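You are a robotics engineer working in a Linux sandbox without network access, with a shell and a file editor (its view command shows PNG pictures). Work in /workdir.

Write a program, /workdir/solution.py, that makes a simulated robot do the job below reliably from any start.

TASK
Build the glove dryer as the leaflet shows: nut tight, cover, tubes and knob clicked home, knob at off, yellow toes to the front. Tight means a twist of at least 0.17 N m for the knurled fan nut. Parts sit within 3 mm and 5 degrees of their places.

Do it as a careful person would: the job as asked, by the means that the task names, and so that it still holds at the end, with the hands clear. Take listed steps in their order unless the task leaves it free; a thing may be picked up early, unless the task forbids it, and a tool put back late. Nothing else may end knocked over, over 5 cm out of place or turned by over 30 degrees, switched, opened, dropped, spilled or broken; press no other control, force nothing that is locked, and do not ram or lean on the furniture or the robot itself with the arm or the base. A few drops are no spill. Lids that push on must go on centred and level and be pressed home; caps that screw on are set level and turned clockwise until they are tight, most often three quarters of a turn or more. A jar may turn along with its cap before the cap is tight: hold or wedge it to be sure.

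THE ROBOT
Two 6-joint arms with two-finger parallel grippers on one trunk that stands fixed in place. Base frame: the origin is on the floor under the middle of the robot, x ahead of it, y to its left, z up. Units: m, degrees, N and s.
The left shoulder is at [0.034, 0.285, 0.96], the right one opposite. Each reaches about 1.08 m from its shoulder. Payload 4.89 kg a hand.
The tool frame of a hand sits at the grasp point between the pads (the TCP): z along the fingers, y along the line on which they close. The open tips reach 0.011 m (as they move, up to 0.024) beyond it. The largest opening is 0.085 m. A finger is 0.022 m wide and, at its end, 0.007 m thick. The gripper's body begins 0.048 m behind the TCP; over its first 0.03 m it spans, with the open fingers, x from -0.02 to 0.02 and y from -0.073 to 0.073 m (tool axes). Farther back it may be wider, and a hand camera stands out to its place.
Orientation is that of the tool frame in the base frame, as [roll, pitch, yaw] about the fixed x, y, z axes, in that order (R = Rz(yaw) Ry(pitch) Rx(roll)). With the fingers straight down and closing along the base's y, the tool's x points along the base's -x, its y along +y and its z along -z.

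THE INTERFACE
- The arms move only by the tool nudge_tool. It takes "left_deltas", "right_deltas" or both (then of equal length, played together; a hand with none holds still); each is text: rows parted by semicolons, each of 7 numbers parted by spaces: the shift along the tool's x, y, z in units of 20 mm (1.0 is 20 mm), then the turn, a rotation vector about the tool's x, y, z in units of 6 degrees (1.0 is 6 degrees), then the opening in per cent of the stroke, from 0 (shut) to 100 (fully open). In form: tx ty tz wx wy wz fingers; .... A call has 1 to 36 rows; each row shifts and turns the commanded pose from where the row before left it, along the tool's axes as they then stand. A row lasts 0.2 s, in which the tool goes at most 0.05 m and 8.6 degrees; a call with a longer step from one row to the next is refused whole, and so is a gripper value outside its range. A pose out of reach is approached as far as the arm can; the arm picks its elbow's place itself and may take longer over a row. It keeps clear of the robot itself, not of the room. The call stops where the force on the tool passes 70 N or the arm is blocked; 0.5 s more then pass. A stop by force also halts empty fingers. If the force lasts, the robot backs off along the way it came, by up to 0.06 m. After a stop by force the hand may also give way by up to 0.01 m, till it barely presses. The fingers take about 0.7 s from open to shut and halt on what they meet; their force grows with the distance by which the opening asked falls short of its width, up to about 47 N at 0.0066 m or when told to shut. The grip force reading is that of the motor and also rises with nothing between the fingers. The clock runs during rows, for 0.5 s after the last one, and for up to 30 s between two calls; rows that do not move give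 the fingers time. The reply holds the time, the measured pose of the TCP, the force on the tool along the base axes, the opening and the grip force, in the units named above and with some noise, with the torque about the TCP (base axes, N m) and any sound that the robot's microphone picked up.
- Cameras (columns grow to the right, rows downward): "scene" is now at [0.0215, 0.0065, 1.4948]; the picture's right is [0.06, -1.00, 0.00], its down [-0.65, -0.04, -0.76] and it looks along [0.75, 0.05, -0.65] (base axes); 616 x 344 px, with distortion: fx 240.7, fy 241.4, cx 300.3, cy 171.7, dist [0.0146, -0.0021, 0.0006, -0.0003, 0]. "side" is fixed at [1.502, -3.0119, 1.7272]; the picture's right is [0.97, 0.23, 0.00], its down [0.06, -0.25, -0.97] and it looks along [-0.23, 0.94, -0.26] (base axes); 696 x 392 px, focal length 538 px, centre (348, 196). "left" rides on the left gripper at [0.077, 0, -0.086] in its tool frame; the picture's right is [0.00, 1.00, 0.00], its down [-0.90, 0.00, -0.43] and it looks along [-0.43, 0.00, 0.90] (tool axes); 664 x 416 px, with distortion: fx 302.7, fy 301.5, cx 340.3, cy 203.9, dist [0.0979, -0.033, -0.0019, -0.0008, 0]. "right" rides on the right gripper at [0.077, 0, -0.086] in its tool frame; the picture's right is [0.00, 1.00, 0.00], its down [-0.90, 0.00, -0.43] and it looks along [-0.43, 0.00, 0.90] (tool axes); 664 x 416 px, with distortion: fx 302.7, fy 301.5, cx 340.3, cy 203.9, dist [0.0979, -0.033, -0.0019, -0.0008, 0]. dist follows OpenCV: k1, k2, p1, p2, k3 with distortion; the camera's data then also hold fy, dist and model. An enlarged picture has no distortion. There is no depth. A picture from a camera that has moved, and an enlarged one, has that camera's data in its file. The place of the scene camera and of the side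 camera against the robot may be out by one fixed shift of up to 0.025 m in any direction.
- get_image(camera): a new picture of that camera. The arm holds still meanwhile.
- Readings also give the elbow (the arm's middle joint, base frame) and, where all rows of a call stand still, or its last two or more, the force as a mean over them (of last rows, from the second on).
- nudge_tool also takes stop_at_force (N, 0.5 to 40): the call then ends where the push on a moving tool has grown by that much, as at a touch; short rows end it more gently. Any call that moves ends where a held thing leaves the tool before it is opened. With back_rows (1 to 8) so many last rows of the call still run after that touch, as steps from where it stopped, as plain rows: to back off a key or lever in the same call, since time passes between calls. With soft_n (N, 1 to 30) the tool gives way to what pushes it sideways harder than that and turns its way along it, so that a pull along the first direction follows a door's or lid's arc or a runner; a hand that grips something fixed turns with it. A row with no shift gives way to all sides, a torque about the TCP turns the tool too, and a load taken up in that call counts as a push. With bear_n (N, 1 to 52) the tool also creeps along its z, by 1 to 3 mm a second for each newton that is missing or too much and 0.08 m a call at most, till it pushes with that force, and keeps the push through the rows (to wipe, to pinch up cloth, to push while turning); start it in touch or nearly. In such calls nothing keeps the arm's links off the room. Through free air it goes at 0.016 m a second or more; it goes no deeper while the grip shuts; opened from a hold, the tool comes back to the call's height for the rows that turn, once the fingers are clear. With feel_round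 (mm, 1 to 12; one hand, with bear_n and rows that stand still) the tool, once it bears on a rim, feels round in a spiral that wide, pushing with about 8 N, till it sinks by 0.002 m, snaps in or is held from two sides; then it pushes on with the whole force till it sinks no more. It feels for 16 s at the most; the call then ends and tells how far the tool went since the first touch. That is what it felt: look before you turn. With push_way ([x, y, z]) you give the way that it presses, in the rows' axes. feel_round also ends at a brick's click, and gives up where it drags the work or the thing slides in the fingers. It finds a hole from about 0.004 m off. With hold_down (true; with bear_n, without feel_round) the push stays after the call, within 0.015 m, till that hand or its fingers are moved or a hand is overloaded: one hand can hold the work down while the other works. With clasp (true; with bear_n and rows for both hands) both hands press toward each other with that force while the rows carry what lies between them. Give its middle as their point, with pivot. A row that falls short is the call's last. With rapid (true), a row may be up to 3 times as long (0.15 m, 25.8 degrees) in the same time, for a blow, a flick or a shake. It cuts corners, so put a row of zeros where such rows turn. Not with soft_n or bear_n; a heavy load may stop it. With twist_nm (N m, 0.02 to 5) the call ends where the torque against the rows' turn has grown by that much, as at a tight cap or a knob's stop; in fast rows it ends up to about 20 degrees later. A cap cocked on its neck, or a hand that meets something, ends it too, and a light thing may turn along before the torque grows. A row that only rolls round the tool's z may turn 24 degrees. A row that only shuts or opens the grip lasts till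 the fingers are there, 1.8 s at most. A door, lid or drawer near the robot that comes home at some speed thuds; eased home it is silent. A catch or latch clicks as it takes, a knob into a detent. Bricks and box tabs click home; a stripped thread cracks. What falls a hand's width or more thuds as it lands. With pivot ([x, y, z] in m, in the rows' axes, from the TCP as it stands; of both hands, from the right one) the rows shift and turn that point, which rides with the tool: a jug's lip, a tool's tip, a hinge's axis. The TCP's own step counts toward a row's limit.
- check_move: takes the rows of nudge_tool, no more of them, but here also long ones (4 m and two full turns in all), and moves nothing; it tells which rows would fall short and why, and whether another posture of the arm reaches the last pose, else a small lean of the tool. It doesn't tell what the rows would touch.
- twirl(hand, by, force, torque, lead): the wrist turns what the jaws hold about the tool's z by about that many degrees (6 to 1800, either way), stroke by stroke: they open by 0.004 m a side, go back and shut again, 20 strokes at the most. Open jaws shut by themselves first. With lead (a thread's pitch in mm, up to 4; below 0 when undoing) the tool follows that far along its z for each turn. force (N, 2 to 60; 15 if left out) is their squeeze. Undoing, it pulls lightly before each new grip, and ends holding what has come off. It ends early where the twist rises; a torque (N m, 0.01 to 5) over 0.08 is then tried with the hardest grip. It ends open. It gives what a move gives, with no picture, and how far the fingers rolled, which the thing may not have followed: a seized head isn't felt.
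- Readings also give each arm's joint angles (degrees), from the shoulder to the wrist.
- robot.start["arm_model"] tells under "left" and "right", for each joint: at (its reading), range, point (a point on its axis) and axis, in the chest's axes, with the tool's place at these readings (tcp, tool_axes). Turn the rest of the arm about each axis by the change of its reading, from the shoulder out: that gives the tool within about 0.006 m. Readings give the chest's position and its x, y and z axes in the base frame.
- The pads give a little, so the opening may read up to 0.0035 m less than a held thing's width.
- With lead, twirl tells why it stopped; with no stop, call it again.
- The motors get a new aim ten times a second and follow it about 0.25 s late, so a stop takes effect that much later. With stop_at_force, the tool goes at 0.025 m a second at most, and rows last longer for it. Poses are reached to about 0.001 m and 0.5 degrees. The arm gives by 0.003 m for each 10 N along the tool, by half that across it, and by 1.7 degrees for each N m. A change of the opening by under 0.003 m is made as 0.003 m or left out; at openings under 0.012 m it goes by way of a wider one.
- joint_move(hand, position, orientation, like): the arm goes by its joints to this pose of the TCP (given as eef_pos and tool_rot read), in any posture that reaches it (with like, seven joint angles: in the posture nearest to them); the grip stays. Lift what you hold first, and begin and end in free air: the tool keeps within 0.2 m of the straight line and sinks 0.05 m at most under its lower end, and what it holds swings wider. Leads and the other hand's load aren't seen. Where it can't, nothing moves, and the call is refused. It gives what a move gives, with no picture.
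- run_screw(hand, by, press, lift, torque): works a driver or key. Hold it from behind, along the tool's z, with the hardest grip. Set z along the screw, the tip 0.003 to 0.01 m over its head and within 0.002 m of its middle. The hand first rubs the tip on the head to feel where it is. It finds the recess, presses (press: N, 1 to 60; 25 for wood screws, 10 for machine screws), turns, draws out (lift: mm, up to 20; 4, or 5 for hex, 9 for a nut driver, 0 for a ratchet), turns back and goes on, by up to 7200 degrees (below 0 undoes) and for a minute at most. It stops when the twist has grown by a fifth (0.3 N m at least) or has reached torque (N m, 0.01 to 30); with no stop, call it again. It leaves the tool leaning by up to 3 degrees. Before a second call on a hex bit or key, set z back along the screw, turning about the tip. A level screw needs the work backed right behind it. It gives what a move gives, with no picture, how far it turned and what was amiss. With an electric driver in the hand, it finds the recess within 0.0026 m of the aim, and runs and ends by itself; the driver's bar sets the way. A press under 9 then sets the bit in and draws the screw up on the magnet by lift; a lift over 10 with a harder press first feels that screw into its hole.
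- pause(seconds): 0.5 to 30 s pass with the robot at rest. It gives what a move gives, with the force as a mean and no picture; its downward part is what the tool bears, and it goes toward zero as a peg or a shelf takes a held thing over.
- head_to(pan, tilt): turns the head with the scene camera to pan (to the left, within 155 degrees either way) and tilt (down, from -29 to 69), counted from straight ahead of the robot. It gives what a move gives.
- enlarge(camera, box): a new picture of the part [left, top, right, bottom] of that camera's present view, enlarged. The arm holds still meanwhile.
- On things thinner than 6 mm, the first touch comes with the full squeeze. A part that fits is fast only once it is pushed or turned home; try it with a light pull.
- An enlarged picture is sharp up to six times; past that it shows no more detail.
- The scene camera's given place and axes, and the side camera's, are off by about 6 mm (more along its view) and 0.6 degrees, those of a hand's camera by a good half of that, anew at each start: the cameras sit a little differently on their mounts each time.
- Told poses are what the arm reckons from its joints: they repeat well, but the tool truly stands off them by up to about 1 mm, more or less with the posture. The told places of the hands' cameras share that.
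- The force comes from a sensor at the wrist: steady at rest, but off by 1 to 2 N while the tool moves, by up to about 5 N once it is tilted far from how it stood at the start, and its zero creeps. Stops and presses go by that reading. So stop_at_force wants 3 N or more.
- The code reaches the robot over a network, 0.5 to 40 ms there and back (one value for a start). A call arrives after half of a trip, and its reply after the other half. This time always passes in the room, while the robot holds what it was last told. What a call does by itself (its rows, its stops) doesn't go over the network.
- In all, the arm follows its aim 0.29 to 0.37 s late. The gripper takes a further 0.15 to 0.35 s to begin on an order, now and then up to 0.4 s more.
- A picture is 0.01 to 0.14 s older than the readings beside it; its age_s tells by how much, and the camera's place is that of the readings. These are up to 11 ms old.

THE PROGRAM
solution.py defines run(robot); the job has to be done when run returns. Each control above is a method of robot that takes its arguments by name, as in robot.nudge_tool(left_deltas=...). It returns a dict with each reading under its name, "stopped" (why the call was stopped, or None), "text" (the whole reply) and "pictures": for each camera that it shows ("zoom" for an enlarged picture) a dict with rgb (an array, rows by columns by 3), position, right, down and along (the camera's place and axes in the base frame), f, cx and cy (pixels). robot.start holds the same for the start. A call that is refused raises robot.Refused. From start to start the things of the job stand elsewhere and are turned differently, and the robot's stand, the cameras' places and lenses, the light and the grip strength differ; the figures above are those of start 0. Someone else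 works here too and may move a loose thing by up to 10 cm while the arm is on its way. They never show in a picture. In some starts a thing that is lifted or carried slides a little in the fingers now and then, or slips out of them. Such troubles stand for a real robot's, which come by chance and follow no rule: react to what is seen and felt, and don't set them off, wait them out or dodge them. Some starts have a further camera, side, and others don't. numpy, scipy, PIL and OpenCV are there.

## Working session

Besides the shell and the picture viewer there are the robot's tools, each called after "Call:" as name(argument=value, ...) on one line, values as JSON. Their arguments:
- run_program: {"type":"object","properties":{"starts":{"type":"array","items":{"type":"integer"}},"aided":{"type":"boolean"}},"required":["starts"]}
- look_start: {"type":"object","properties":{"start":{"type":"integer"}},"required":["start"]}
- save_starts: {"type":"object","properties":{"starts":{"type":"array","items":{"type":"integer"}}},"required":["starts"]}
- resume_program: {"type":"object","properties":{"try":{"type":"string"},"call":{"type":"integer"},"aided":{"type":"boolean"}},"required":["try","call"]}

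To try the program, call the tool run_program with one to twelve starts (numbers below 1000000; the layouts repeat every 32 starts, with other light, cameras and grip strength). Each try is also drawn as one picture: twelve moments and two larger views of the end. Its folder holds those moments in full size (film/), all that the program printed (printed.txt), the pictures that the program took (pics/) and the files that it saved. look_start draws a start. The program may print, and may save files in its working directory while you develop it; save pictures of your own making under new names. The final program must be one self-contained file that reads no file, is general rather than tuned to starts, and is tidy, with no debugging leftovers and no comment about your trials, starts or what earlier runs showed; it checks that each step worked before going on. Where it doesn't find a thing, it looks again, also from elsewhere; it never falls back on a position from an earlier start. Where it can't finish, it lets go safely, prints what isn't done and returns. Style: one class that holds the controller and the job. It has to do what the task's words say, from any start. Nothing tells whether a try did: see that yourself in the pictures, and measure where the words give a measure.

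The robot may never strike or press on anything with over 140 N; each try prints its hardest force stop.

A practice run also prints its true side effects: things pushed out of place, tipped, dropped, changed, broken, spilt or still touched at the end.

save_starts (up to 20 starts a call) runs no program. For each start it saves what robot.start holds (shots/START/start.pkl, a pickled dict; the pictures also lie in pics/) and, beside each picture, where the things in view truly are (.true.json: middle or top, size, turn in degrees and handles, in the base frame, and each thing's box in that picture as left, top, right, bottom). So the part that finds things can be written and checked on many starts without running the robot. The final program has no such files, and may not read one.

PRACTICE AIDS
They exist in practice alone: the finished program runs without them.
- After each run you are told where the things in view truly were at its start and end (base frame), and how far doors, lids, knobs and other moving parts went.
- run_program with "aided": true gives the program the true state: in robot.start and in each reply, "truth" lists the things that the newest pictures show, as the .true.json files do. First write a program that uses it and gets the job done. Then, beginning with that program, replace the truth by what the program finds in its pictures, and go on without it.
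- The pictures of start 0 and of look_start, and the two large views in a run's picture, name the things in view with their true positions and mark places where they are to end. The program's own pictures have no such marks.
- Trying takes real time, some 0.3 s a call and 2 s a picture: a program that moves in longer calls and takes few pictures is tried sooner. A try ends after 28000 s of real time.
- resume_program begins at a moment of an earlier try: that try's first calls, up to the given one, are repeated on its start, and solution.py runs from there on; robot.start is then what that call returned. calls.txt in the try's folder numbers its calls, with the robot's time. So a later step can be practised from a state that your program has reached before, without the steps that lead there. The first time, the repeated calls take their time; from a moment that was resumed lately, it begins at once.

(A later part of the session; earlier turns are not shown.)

View /tmp/a.png

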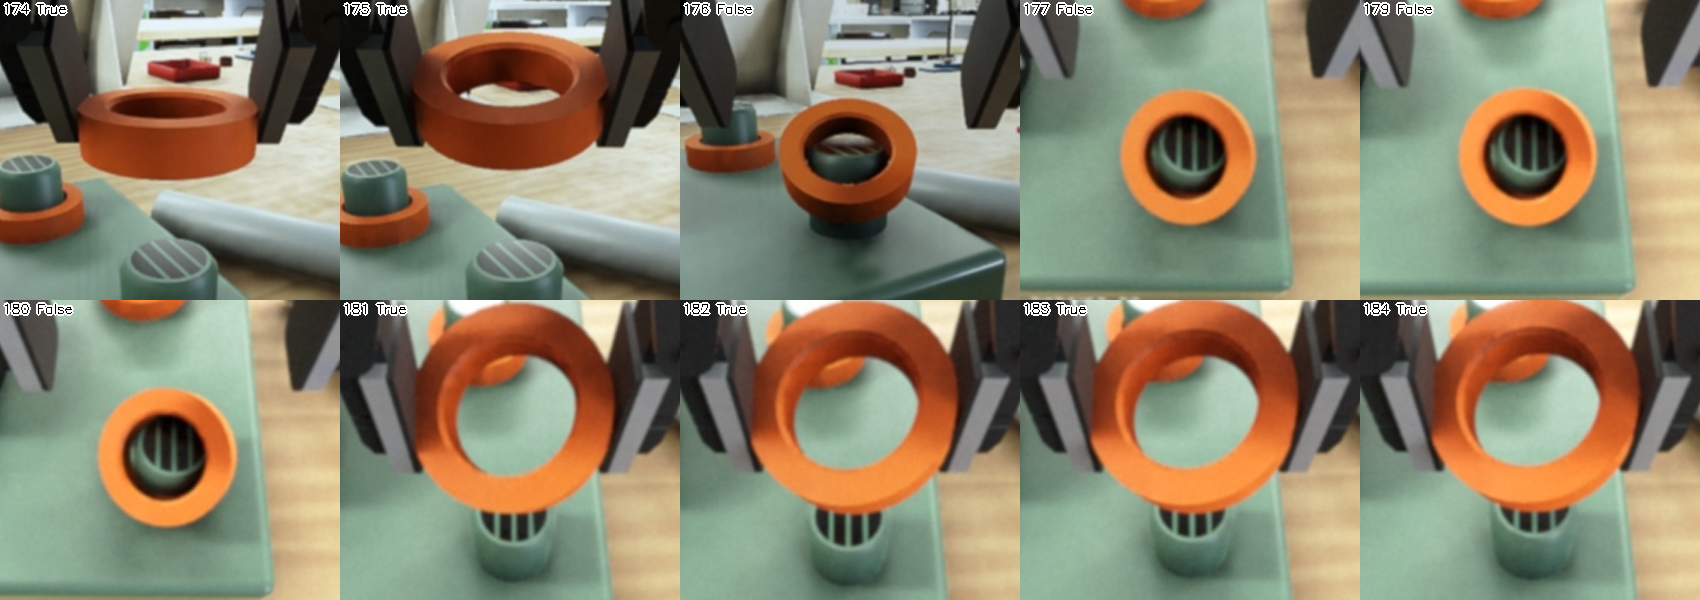

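```bash
cd /workdir && wc -l src/* dev/*
```

```text
     147 src/a_geom.py
     218 src/b_mesh.py
     222 src/c_parts.py
     411 src/d_find.py
     190 src/e_plan.py
     652 src/f_job.py
       6 dev/cal.pkl
      14 dev/e1.py
      21 dev/e2.py
      34 dev/e3.py
      19 dev/e4.py
      42 dev/e5.py
      52 dev/e6.py
      65 dev/e7.py
      19 dev/e8.py
      23 dev/fitdims.py
      37 dev/fitpads.py
      42 dev/fitparts.py
     117 dev/hook.py
       3 dev/lg.sh
      62 dev/lib0.py
      55 dev/lib1.py
       4 dev/mk.sh
     379 dev/px.pkl
      14 dev/rect.py
       4 dev/scene128.pkl
       7 dev/scene129.pkl
       8 dev/scene130.pkl
      10 dev/scene132.pkl
       4 dev/scene133.pkl
       7 dev/scene135.pkl
       7 dev/scene142.pkl
       5 dev/scene146.pkl
       8 dev/scene147.pkl
      10 dev/scene157.pkl
      45 dev/shape.py
      14 dev/sheet.py
       3 dev/sum.sh
      23 dev/t_find.py
      22 dev/t_hand.py
      39 dev/t_job.py
      34 dev/t_map.py
      19 dev/t_plan.py
      31 dev/t_survey.py
    1592 dev/table128.pkl
    1679 dev/table129.pkl
    1471 dev/table130.pkl
    1690 dev/table132.pkl
    1751 dev/table133.pkl
    1963 dev/table135.pkl
    1550 dev/table142.pkl
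    1564 dev/table146.pkl
    1592 dev/table147.pkl
    1666 dev/table157.pkl
      44 dev/vis.py
   19710 total
```

```bash
cd /workdir && sed -n 1,520p src/f_job.py
```

```text
# --------------------------------------------------------------------------------------
# The controller and the job
# --------------------------------------------------------------------------------------

# Stations of the left hand (x, y, yaw, tilt) for looking over the table; the right one mirrors them.
SURVEY = [(0.50, 0.14, -15, 0), (0.66, 0.14, 20, 0), (0.78, 0.14, -20, 5), (0.83, 0.16, 0, 22),
          (0.83, 0.38, -20, 18), (0.74, 0.40, 20, 0), (0.62, 0.40, -25, 0), (0.48, 0.38, 15, 0)]
SURVEY_HEIGHT = 1.12
PARKED = shift(0.42, -0.45, SURVEY_HEIGHT) @ hand_down()
THREAD_LENGTH, NUT_TORQUE = 5.4 * MM, 0.26
SIDEWAYS_GIVE = 0.25 * MM


class Setback(Exception):
    """Something went wrong that another try may put right."""


class Lost(Setback):
    """A thing is not where it was believed to be."""


class Stuck(Exception):
    """The job cannot be finished."""


class GloveDryer:
    """Builds the glove dryer with two arms and their hand cameras."""

    def __init__(self, robot):
        self.robot = robot
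        self.readings = robot.start
        self.aim = {hand: self.tool(hand) for hand in HANDS}
        self.opening = {hand: STROKE for hand in HANDS}
        self.steps = leaflet_steps()
        self.places = [place for step in self.steps for place in step]
        self.mounts = self.base = self.table = self.load = self.worked_on = None
        self.built = BASE.mesh
        self.parts, self.doubted = [], []
        self.sweeps, self.up_to_date = 0, False

    # ----- What stands where -----------------------------------------------------------

    def open_places(self):
        return [place for place in self.places if not place.filled]

    def dryer(self, filled=(), empty=None):
        """The base with what is built onto it; its lumps take further places as filled, or one as empty."""
        lumps = lumps_at(self.base, BASE.lumps)
        for place in [place for place in self.places if place.filled and place is not empty] + list(filled):
            lumps += lumps_at(self.base @ place.pose, place.kind.lumps)
        return Record(pose=self.base, mesh=self.built, lumps=lumps)

    def scene(self, *without, **places):
        """What stands on the table, leaving out some loose parts."""
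        lumps = self.dryer(**places).lumps
        for part in self.parts:
            if not any(part is other for other in without):
                lumps += lumps_at(part.pose, part.kind.lumps)
        return Record(table=self.table, lumps=lumps)

    def forget(self, part):
        self.parts = [other for other in self.parts if other is not part]

    def set_filled(self, place, filled):
        place.filled = filled
        self.built = solid(BASE.mesh.skin, *(moved(other.pose, other.kind.mesh.skin) for other in self.places if other.filled))

    # ----- The arms --------------------------------------------------------------------

    def call(self, control, **arguments):
        try:
            reply = getattr(self.robot, control)(**arguments)
        except self.robot.Refused as refusal:
            raise Setback(f"the robot refuses: {refusal}") from None
        if "left_eef_pos" in reply:
            self.readings = reply
        if self.worked_on and any(line.startswith("heard") and "snap" in line for line in reply["text"].splitlines()):
            self.worked_on.fast = True
        return reply

    def tool(self, hand):
        pose = shift(*self.readings[hand + "_eef_pos"])
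        pose[:3, :3] = Rotation.from_euler("xyz", self.readings[hand + "_tool_rot"], degrees=True).as_matrix()
        return pose

    def width(self, hand):
        return self.readings[hand + "_grip_width"]

    def force(self, hand):
        return np.array(self.readings[hand + "_contact_force"])

    def nudge(self, rows, **options):
        """Play rows of shifts (m) and turns (degrees) for one hand or both; tells why they were stopped."""
        for hand, steps in rows.items():
            table = np.c_[np.array(steps) / ([0.02] * 3 + [6] * 3), np.full(len(steps), 100 * self.opening[hand] / STROKE)]
            options[hand + "_deltas"] = ";".join(" ".join(f"{value:.5f}" for value in row) for row in table)
        return self.call("nudge_tool", **options)["stopped"] or ""

    def rows_to(self, goals, pace):
        count = max(1, int(max(norm((goal - self.aim[hand])[:3, 3]) for hand, goal in goals.items()) / pace))
        while True:
            paths = {hand: blend(hand, self.aim[hand], goal, np.linspace(0, 1, count + 1)) for hand, goal in goals.items()}
            rows = {hand: np.array([untwist(step) for step in inverse(path[:-1]) @ path[1:]]) for hand, path in paths.items()}
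            excess = max(max(norm(steps[:, :3]).max() / pace, norm(steps[:, 3:]).max() / 8.2) for steps in rows.values())
            if excess <= 1:
                return rows
            count = max(count + 1, int(count * excess))

    def move(self, goals, pace=0.045, guard=None):
        """Move straight to the goals, by pace metres a row. With a guard (N), tells whether a touch ended it."""
        for _ in range(4):
            rows, stop = self.rows_to(goals, pace), ""
            for first in range(0, len(next(iter(rows.values()))), 36):
                stop = stop or self.nudge({hand: steps[first:first + 36] for hand, steps in rows.items()},
                                          **({"stop_at_force": guard} if guard else {}))
            misses = {hand: untwist(inverse(goal) @ self.tool(hand)) for hand, goal in goals.items()}
            astray = any(norm(miss[:3]) > 2 * MM or norm(miss[3:]) > 1.5 for miss in misses.values())
            for hand, goal in goals.items():
                self.aim[hand] = self.tool(hand) if stop or astray else goal @ twist(0.3 * misses[hand])
            self.mind_load()
            if "left the tool" in stop:
                continue
            if stop and not guard:
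                raise Lost("the arm met something")
            if stop or not astray or (guard and abs(self.force(hand)[2]) > guard / 2):
                return bool(stop) or astray
        if any(norm(miss[:3]) > 6 * MM for miss in misses.values()):
            raise Setback("the arm does not get to where it is sent")
        return False

    def mind_load(self):
        """Notice a load that has left the fingers. A soft one may hardly be felt, so the camera has the last word."""
        load = self.load
        if not load or (self.width(load.hand) > 4 * MM and self.readings[load.hand + "_grasp_force"] > 0.6):
            return
        if self.width(load.hand) > 4 * MM:
            view = self.look(load.hand)
            if find_in_hand(load.kind, view.tool @ load.pose, view).match > 0.4:
                return
        self.load = None
        raise Lost(f"the {load.kind.name} slipped out of the fingers")

    def set_fingers(self, hand, opening):
        self.opening[hand] = min(opening, STROKE)
        for _ in range(3):
            if not self.nudge({hand: np.zeros((3, 6))}):
                return
            self.aim[hand] = self.tool(hand)

    def bear(self, hand, force, aside=(0, 0), rows=5, **options):
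        """Press straight down with this force, wherever the tool points, shifting so far to the side."""
        to_tool, steps = self.tool(hand)[:3, :3].T, np.zeros((rows, 6))
        steps[0, :3] = to_tool @ [*aside, 0]
        self.nudge({hand: steps}, bear_n=force, push_way=(to_tool @ -UP).tolist(), **options)
        self.aim[hand] = self.tool(hand)

    def press(self, hand, most, at_rest):
        """Press harder and harder, up to that force or a click, giving way to the side; then ease off."""
        for force in np.linspace(most, 0, 1 + int(np.ceil(most / 8)))[-2::-1]:
            if not self.worked_on.fast:
                self.bear(hand, float(force), np.clip(self.force(hand) - at_rest, -6, 6)[:2] * SIDEWAYS_GIVE)
        if most > 8:
            self.bear(hand, 3, rows=6)

    def pull_to(self, hand, goal):
        """Move gently to a pose; tells whether the hand and its load came free."""
        for _ in range(3):
            if not self.move({hand: goal}, 3.5 * MM, guard=8):
                return True
            if self.force(hand)[2] < -7:
                break
        return False

    def travel(self, hand, goal, guard=None):
        """Go to a pose by a route that keeps the arm and its load clear of everything known."""
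        cargo = outer_points(self.load.kind, self.load.pose) if self.load else []
        route = plan_route(self.scene(), hand, self.aim[hand], goal, self.opening[hand], cargo)
        if route.room < -2 * MM:
            raise Setback("there is no free way for the arm")
        for pose in route.vias:
            if not np.allclose(pose, self.aim[hand], atol=4 * MM) and not np.allclose(pose, goal):
                self.move({hand: pose})
        return self.move({hand: goal}, guard=guard)

    def park(self, hand):
        parked = as_right_arm(hand, PARKED)
        if norm((self.aim[hand] - parked)[:3, 3]) > 0.1:
            self.travel(hand, parked)

    def make_way_for(self, hand):
        self.park(HANDS[1 - HANDS.index(hand)])

    # ----- Looking ---------------------------------------------------------------------

    def look(self, hand, box=(0, 0, 1, 1)):
        """A view through a hand's camera, free of distortion; box is in shares of the whole picture."""
        size = self.robot.start["pictures"][hand]["rgb"].shape[1::-1]
        reply = self.call("enlarge", camera=hand, box=np.rint(np.tile(size, 2) * box).astype(int).tolist())
        view = make_view(reply["pictures"]["zoom"], hand, self.tool(hand), self.width(hand))
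        if self.mounts:
            view.pose = view.told @ self.mounts[hand]
        return view

    def look_at_mark(self, view, pose):
        """A much enlarged view of the mark on the knob, which this view shows at that pose."""
        middle = np.clip(project(view, apply(inverse(view.pose) @ pose, [KNOB_MARK.centre]))[0] / view.size, 0.1, 0.9)
        return self.look(view.hand, np.r_[middle - 0.1, middle + 0.1])

    def look_at_place(self, hand, place):
        place.views = [self.look(hand)]
        place.close_up = self.look_at_mark(place.views[0], self.base @ place.pose) if place.kind is KNOB else None

    def sweep(self):
        """Views of the whole table. Each sweep takes them from somewhat other places than the last."""
        if self.table:
            for hand in HANDS:
                self.park(hand)
        aside, swing = [(0, 0), (0.04, 14), (-0.03, -14)][self.sweeps % 3]
        self.sweeps += 1
        self.opening, views = {hand: STROKE for hand in HANDS}, []
        for x, y, yaw, tilt in SURVEY:
            station = raised("left", shift(x, y + aside, SURVEY_HEIGHT) @ hand_down(yaw + swing, tilt), 0)
            self.move({"left": station, "right": as_right_arm("left", station)})
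            views += [self.look(hand, box) for hand in HANDS for box in ((0, 0, 0.6, 0.6), (0.4, 0, 1, 0.6))]
        return views

    def survey(self):
        """Find the base, every part that is not yet built in, and the free room on the table."""
        for _ in range(3):
            if self.take_stock(self.sweep()):
                break
        if not self.mounts:
            raise Stuck("the dryer's base is nowhere to be seen")
        self.up_to_date = True

    def take_stock(self, views):
        """Tells whether these views show everything that is needed."""
        if not self.refit_base(views):
            base = find_base(views, self.built)
            if not base:
                return False
            self.base = base.pose
        if not self.mounts:
            self.table = map_table(views, self.base[2, 3], self.dryer().lumps)
            base_views, pad_views = (left + right for left, right in zip(*map(self.view_base, HANDS)))
            self.base, self.mounts = calibrate(base_views + best_views(views, BASE.mesh, self.base, 8), pad_views, self.base)
            for view in views:
                view.pose = view.told @ self.mounts[view.hand]
        self.parts = find_parts(views, self.open_places(), self.dryer(), self.parts, self.doubted, self.sweeps > 1)
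        self.table = map_table(views, self.base[2, 3], self.scene().lumps)
        for place in self.places:
            if place.filled and not place.checked:
                place.views, place.close_up = best_views(views, place.kind.mesh, self.base @ place.pose, 6), None
        return len(self.parts) == len(self.open_places())

    def view_base(self, hand):
        """Views of the base from well above the parts, with the camera turned several ways, and views of the pads."""
        self.make_way_for(hand)
        middle = self.base[:3, 3] + [0, 0, 0.07]
        ahead = heading(middle - as_right_arm(hand, shift(*ARM_ROOT))[:3, 3])
        views, pad_views = [], []
        for swing, steepest, roll in ((0, 10, -60), (-30, 30, 0), (25, 48, 20), (0, 10, 70)):
            for tilt in range(steepest, 70, 5):
                camera = shift(*middle) @ hand_down(ahead + swing, tilt) @ turn("z", 90 + roll) @ shift(0, 0, -0.33)
                pose = camera @ turn("x", -14) @ inverse(CAMERA_MOUNT)
                if (pose[2, 3] > self.base[2, 3] + 0.21 and solve_arm(hand, pose)[1]
                        and not plan_route(self.scene(), hand, self.aim[hand], pose, STROKE, []).vias):
                    self.move({hand: pose})
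                    views.append(self.look(hand, (0.22, 0.02, 0.81, 0.61)))
                    if len(pad_views) < 2:
                        pad_views.append(self.look(hand, (0.21, 0.4, 0.81, 1)))
                    break
        return views, pad_views or [self.look(hand, (0.21, 0.4, 0.81, 1))]

    def refit_base(self, views, hiding=()):
        """Correct the base's pose; tells whether the views show it near where it was believed to be."""
        if self.base is None:
            return False
        views = best_views(views, BASE.mesh, self.base, 8) if len(views) > 1 else views
        for spread, steps in (([2, 2, 0, 0, 0, 0.5, 0], (2, 1, 1)), ([15, 15, 0, 0, 0, 4, 0], (8, 8, 4, 4, 2, 1))):
            result = locate(self.built, self.base, views, spread, steps, hiding, count=500)
            if result.support > 0.33 and result.seen > 30:
                self.base = result.pose
                return True
        return False

    def look_at_part(self, hand, part):
        """Correct a loose part's pose from close by."""
        views = [self.look(hand)]
        pose = turn_to_mark(part.pose, views) if part.kind is KNOB else part.pose
        for starts in ([pose], nearby(pose)):
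            result = best_fit(part.kind.mesh, starts, views, doubt_about(part), hiding=[(self.built, self.base)])
            if result.score > 0.42:
                break
        if result.score < 0.3:
            self.forget(part)
            self.doubted.append(part)
            raise Lost(f"the {part.kind.name} is not where it was seen")
        part.pose = result.pose
        if part.kind is KNOB and lean(part.pose) < 10:
            part.pose = trim_to_mark(part.pose, self.look_at_mark(views[0], part.pose), [(self.built, self.base)])

    # ----- Handling one part -------------------------------------------------------------

    def stand_off(self, hand, grip, pose):
        """Bring the open hand to where it views a part, ready for that grip."""
        self.make_way_for(hand)
        self.opening[hand] = min(grip.width + PLAY, STROKE)
        self.travel(hand, raised(hand, pose @ grip.pose @ shift(0, 0, -grip.back), 0))

    def close_on(self, hand, grip, part_kind, pose):
        """Go in from the stand-off and take hold of a part."""
        goal = pose @ grip.pose
        self.move({hand: goal @ shift(0, 0, -grip.clear)})
        if self.move({hand: goal}, 5 * MM, guard=6) and norm((self.tool(hand) - goal)[:3, 3]) > 2.5 * MM:
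            raise Lost(f"the fingers met something at the {part_kind.name}")
        for _ in range(3):
            self.set_fingers(hand, grip.squeeze)
            if -6 * MM < self.width(hand) - grip.width < 3 * MM:
                break
            self.set_fingers(hand, grip.width + PLAY)
        else:
            raise Lost(f"the fingers did not close on the {part_kind.name} as they should")
        miss = (inverse(self.tool(hand)) @ goal)[:3, 3]
        self.load = Record(kind=part_kind, hand=hand, grip=grip, origin=pose,
                           pose=shift(miss[0], 0, miss[2]) @ inverse(grip.pose))

    def pick(self, move):
        hand, grip, part = move.hand, move.grip, move.part
        part.pose = move.start
        self.stand_off(hand, grip, part.pose)
        self.look_at_part(hand, part)
        goal = part.pose @ grip.pose
        if (norm(untwist(inverse(self.aim[hand]) @ goal)[3:]) > 20
                or np.isinf(tool_costs(self.scene(part), hand, goal[None], [grip], part.lift)[0])):
            raise Setback(f"the {part.kind.name} lies otherwise than it seemed")
        self.close_on(hand, grip, part.kind, part.pose)
        self.forget(part)
        if not self.pull_to(hand, shift(0, 0, part.lift) @ goal):
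            for place in self.open_places():
                if place.kind is part.kind and norm((self.base @ place.pose - part.pose)[:2, 3]) < 6 * MM:
                    self.set_filled(place, True)
                    place.fast = bool(part.kind.presses)
            self.let_go()
            raise Lost(f"the {part.kind.name} does not come free")

    def bring_over(self, end, height):
        """Carry the load to that height over the pose end, and see there how it sits in the fingers."""
        load = self.load
        goal = end @ inverse(load.pose)
        self.travel(load.hand, raised(load.hand, goal, goal[2, 3] + height))
        view = self.look(load.hand)
        result = find_in_hand(load.kind, view.tool @ load.pose, view)
        if result.score > 0.3:
            load.pose = inverse(view.tool) @ result.pose
        return view

    def present_grip(self):
        return fitted(Record(pose=inverse(self.load.pose), width=self.load.grip.width), self.load.kind.mesh)

    def tool_for(self, end, lift):
        """The tool's pose that puts the load, as it now sits in the fingers, at this pose or a like one; or None."""
        load, grip = self.load, self.present_grip()
        for as_it_is in (True, False):
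            costs, spins = grip_costs(self.scene(), load.hand, load.kind, [grip], end[None], lift, as_it_is)
            if np.isfinite(costs[0, 0]):
                return end @ load.kind.spins[spins[0, 0]] @ grip.pose
        return None

    def let_go(self):
        """Open the fingers and draw back to the stand-off. Returns the pose at which the load is left."""
        hand, grip, self.load = self.load.hand, self.present_grip(), None
        tool = self.tool(hand)
        self.set_fingers(hand, grip.width + PLAY)
        self.aim[hand], stand_off = self.tool(hand), tool @ shift(0, 0, -grip.back)
        if not np.allclose(raised(hand, stand_off, 0), stand_off):
            self.move({hand: tool @ shift(0, 0, -grip.clear)}, 0.012)
        self.move({hand: raised(hand, stand_off, 0)}, 0.012)
        return tool @ inverse(grip.pose)

    def set_down(self, end):
        """Put the load on the table, to take it anew from there."""
        load, hand, part_kind = self.load, self.load.hand, self.load.kind
        self.bring_over(end, 0.045)
        goal = self.tool_for(end, 0.008)
        if goal is None:
            goal, load.pose, self.up_to_date = end @ load.grip.pose, inverse(load.grip.pose), False
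        end = goal @ load.pose
        if not self.travel(hand, shift(0, 0, 0.008) @ goal, guard=6):
            self.move({hand: shift(0, 0, -0.003) @ goal}, 1.2 * MM, guard=3.5)
        end[:2, 3] = self.let_go()[:2, 3]
        self.parts.append(loose(part_kind, end, 0 if part_kind.two_ended or lean(end) < 1 else 6))

    def install(self, place, end):
        """Put the load in its place and seat it."""
        hand, part_kind, on_base = self.load.hand, place.kind, inverse(self.base) @ end
        self.worked_on = place
        for _ in range(3):
            view = self.bring_over(self.base @ on_base, place.travel + 0.035)
            if not self.refit_base([view], [(part_kind.mesh, view.tool @ self.load.pose)]):
                raise Lost("the base is not where it was")
            goal = self.tool_for(self.base @ on_base, place.travel + 0.004)
            if goal is None:
                raise Setback(f"the {part_kind.name} sits awkwardly in the fingers")
            on_base = inverse(self.base) @ goal @ self.load.pose
            if self.insert(place, goal) or not self.pull_to(hand, raised(hand, self.aim[hand], goal[2, 3] + place.travel + 0.012)):
                break
        else:
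            raise Setback(f"the {part_kind.name} does not go in")
        self.set_filled(place, True)
        self.let_go()
        self.look_at_place(hand, place)
        place.mends = 0

    def insert(self, place, goal):
        """Lower the load to the goal, feeling for the way in where it catches; tells whether it went in."""
        hand, part_kind = self.load.hand, place.kind
        rests_at = THREAD_LENGTH if part_kind is NUT else 0
        in_by = place.travel - 3 * MM if part_kind is CARTRIDGE else rests_at + (3.2 if part_kind is NUT else 5) * MM

        def is_in():
            return place.fast or self.tool(hand)[2, 3] - goal[2, 3] < in_by

        if self.travel(hand, shift(0, 0, place.travel + 0.004) @ goal, guard=6):
            return False
        at_rest = self.force(hand)
        self.move({hand: shift(0, 0, rests_at - 2 * MM) @ goal}, 1.6 * MM, guard=4)
        for _ in range(2):
            if not is_in():
                self.bear(hand, 10, rows=3, feel_round=4)
        if not is_in():
            return False
        self.press(hand, part_kind.push, at_rest)
        if part_kind is NUT:
            place.fast = self.tighten(hand)
            return place.fast
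        return True

    def tighten(self, hand):
        """Run the nut down its thread until it resists with more than the twist asked for; else undo it."""
        top = self.tool(hand)[2, 3]
        for _ in range(4):
            stop = self.call("twirl", hand=hand, by=900, force=20, torque=NUT_TORQUE, lead=1.0)["stopped"] or ""
            self.aim[hand], self.opening[hand], descent = self.tool(hand), self.width(hand), top - self.tool(hand)[2, 3]
            if "rose to the torque" in stop:
                if descent > THREAD_LENGTH / 2:
                    return True
                break
        self.call("twirl", hand=hand, by=-min(1800, 200 + round(360 * descent / MM)), force=30, lead=-1.0)
        self.aim[hand] = self.tool(hand)
        self.set_fingers(hand, 0)
        return False

    # ----- Making sure that a part is home -------------------------------------------------

    def secure(self, place):
        """Judge a part at its place by the newest views of it; push it, turn it or take it as loose if it is not home."""
        part_kind, views, place.views = place.kind, place.views, []
        if not views:
            raise Lost(f"the {part_kind.name} has to be looked at again")
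        self.worked_on = place
        self.set_filled(place, False)
        self.refit_base(views, [(part_kind.mesh, self.base @ place.pose)])
        found = find_at_place(place, self.dryer(), views, place.close_up)
        if found.score < 0.25 and (part_kind is KNOB or not place.fast):
            self.set_filled(place, place.fast)
            raise Lost(f"the {part_kind.name} is not seen at its place")
        if not place.fast and (found.beside > 3.5 * MM or found.leans > 6 or place.mends > 2 or part_kind is NUT):
            self.parts.append(loose(part_kind, found.pose, 2, place.travel + 0.012))
            raise Setback(f"the {part_kind.name} does not sit right")
        self.set_filled(place, True)
        leeway = min(place.mends, 2) + 2 * (len(views) > 1)
        if part_kind.presses and not place.fast:
            self.press_home(place, found.above)
        elif abs(found.turned) > 2.2 + leeway or (not place.fast and found.above > (2.5 + leeway / 2) * MM):
            self.adjust(place, found)
        else:
            place.checked = True

    def press_home(self, place, above):
        """Press on a part's top with the finger tips until it clicks."""
        place.mends += 1
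        hold = best_hold(self.scene(empty=place), place.kind, place.kind.presses, [self.base @ place.pose], 0.02)
        if not hold:
            raise Lost(f"the {place.kind.name} cannot be pressed home")
        hand, grip, pose = hold
        goal = pose @ grip.pose
        self.make_way_for(hand)
        self.set_fingers(hand, grip.width)
        self.travel(hand, raised(hand, goal, goal[2, 3] + max(above, 0) + 0.014))
        at_rest = self.force(hand)
        self.move({hand: shift(0, 0, -4 * MM) @ goal}, 2 * MM, guard=4)
        self.press(hand, 51, at_rest)
        self.move({hand: shift(0, 0, 0.01) @ self.aim[hand]}, 4 * MM)
        self.opening[hand] = 0.05
        self.move({hand: raised(hand, self.aim[hand] @ shift(0, 0, -0.04), 0)}, 0.012)
        self.look_at_place(hand, place)

    def adjust(self, place, found):
        """Take hold of a part where it sits, turn it toward its proper heading and push it down."""
        place.mends += 1
        part_kind, axis = place.kind, self.base @ place.pose
        pose, by = axis @ shift(0, 0, max(found.above, 0)) @ turn("z", found.turned), -np.clip(found.turned, -40, 40)
        hold = best_hold(self.scene(empty=place), part_kind, part_kind.grips, [pose, pose @ turn("z", by)], 0)
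        if not hold:
            raise Lost(f"the {part_kind.name} cannot be put right")
        hand, grip, pose = hold
        self.stand_off(hand, grip, pose)
        self.close_on(hand, grip, part_kind, pose)
        self.load.origin = None
        at_rest = self.force(hand)
        self.move({hand: axis @ turn("z", by) @ inverse(axis) @ self.aim[hand]}, 1 * MM, guard=10)
        if not place.fast:
            self.press(hand, min(37, 2 * part_kind.push), at_rest)
        self.let_go()
        self.look_at_place(hand, place)

    # ----- The job -----------------------------------------------------------------------
```

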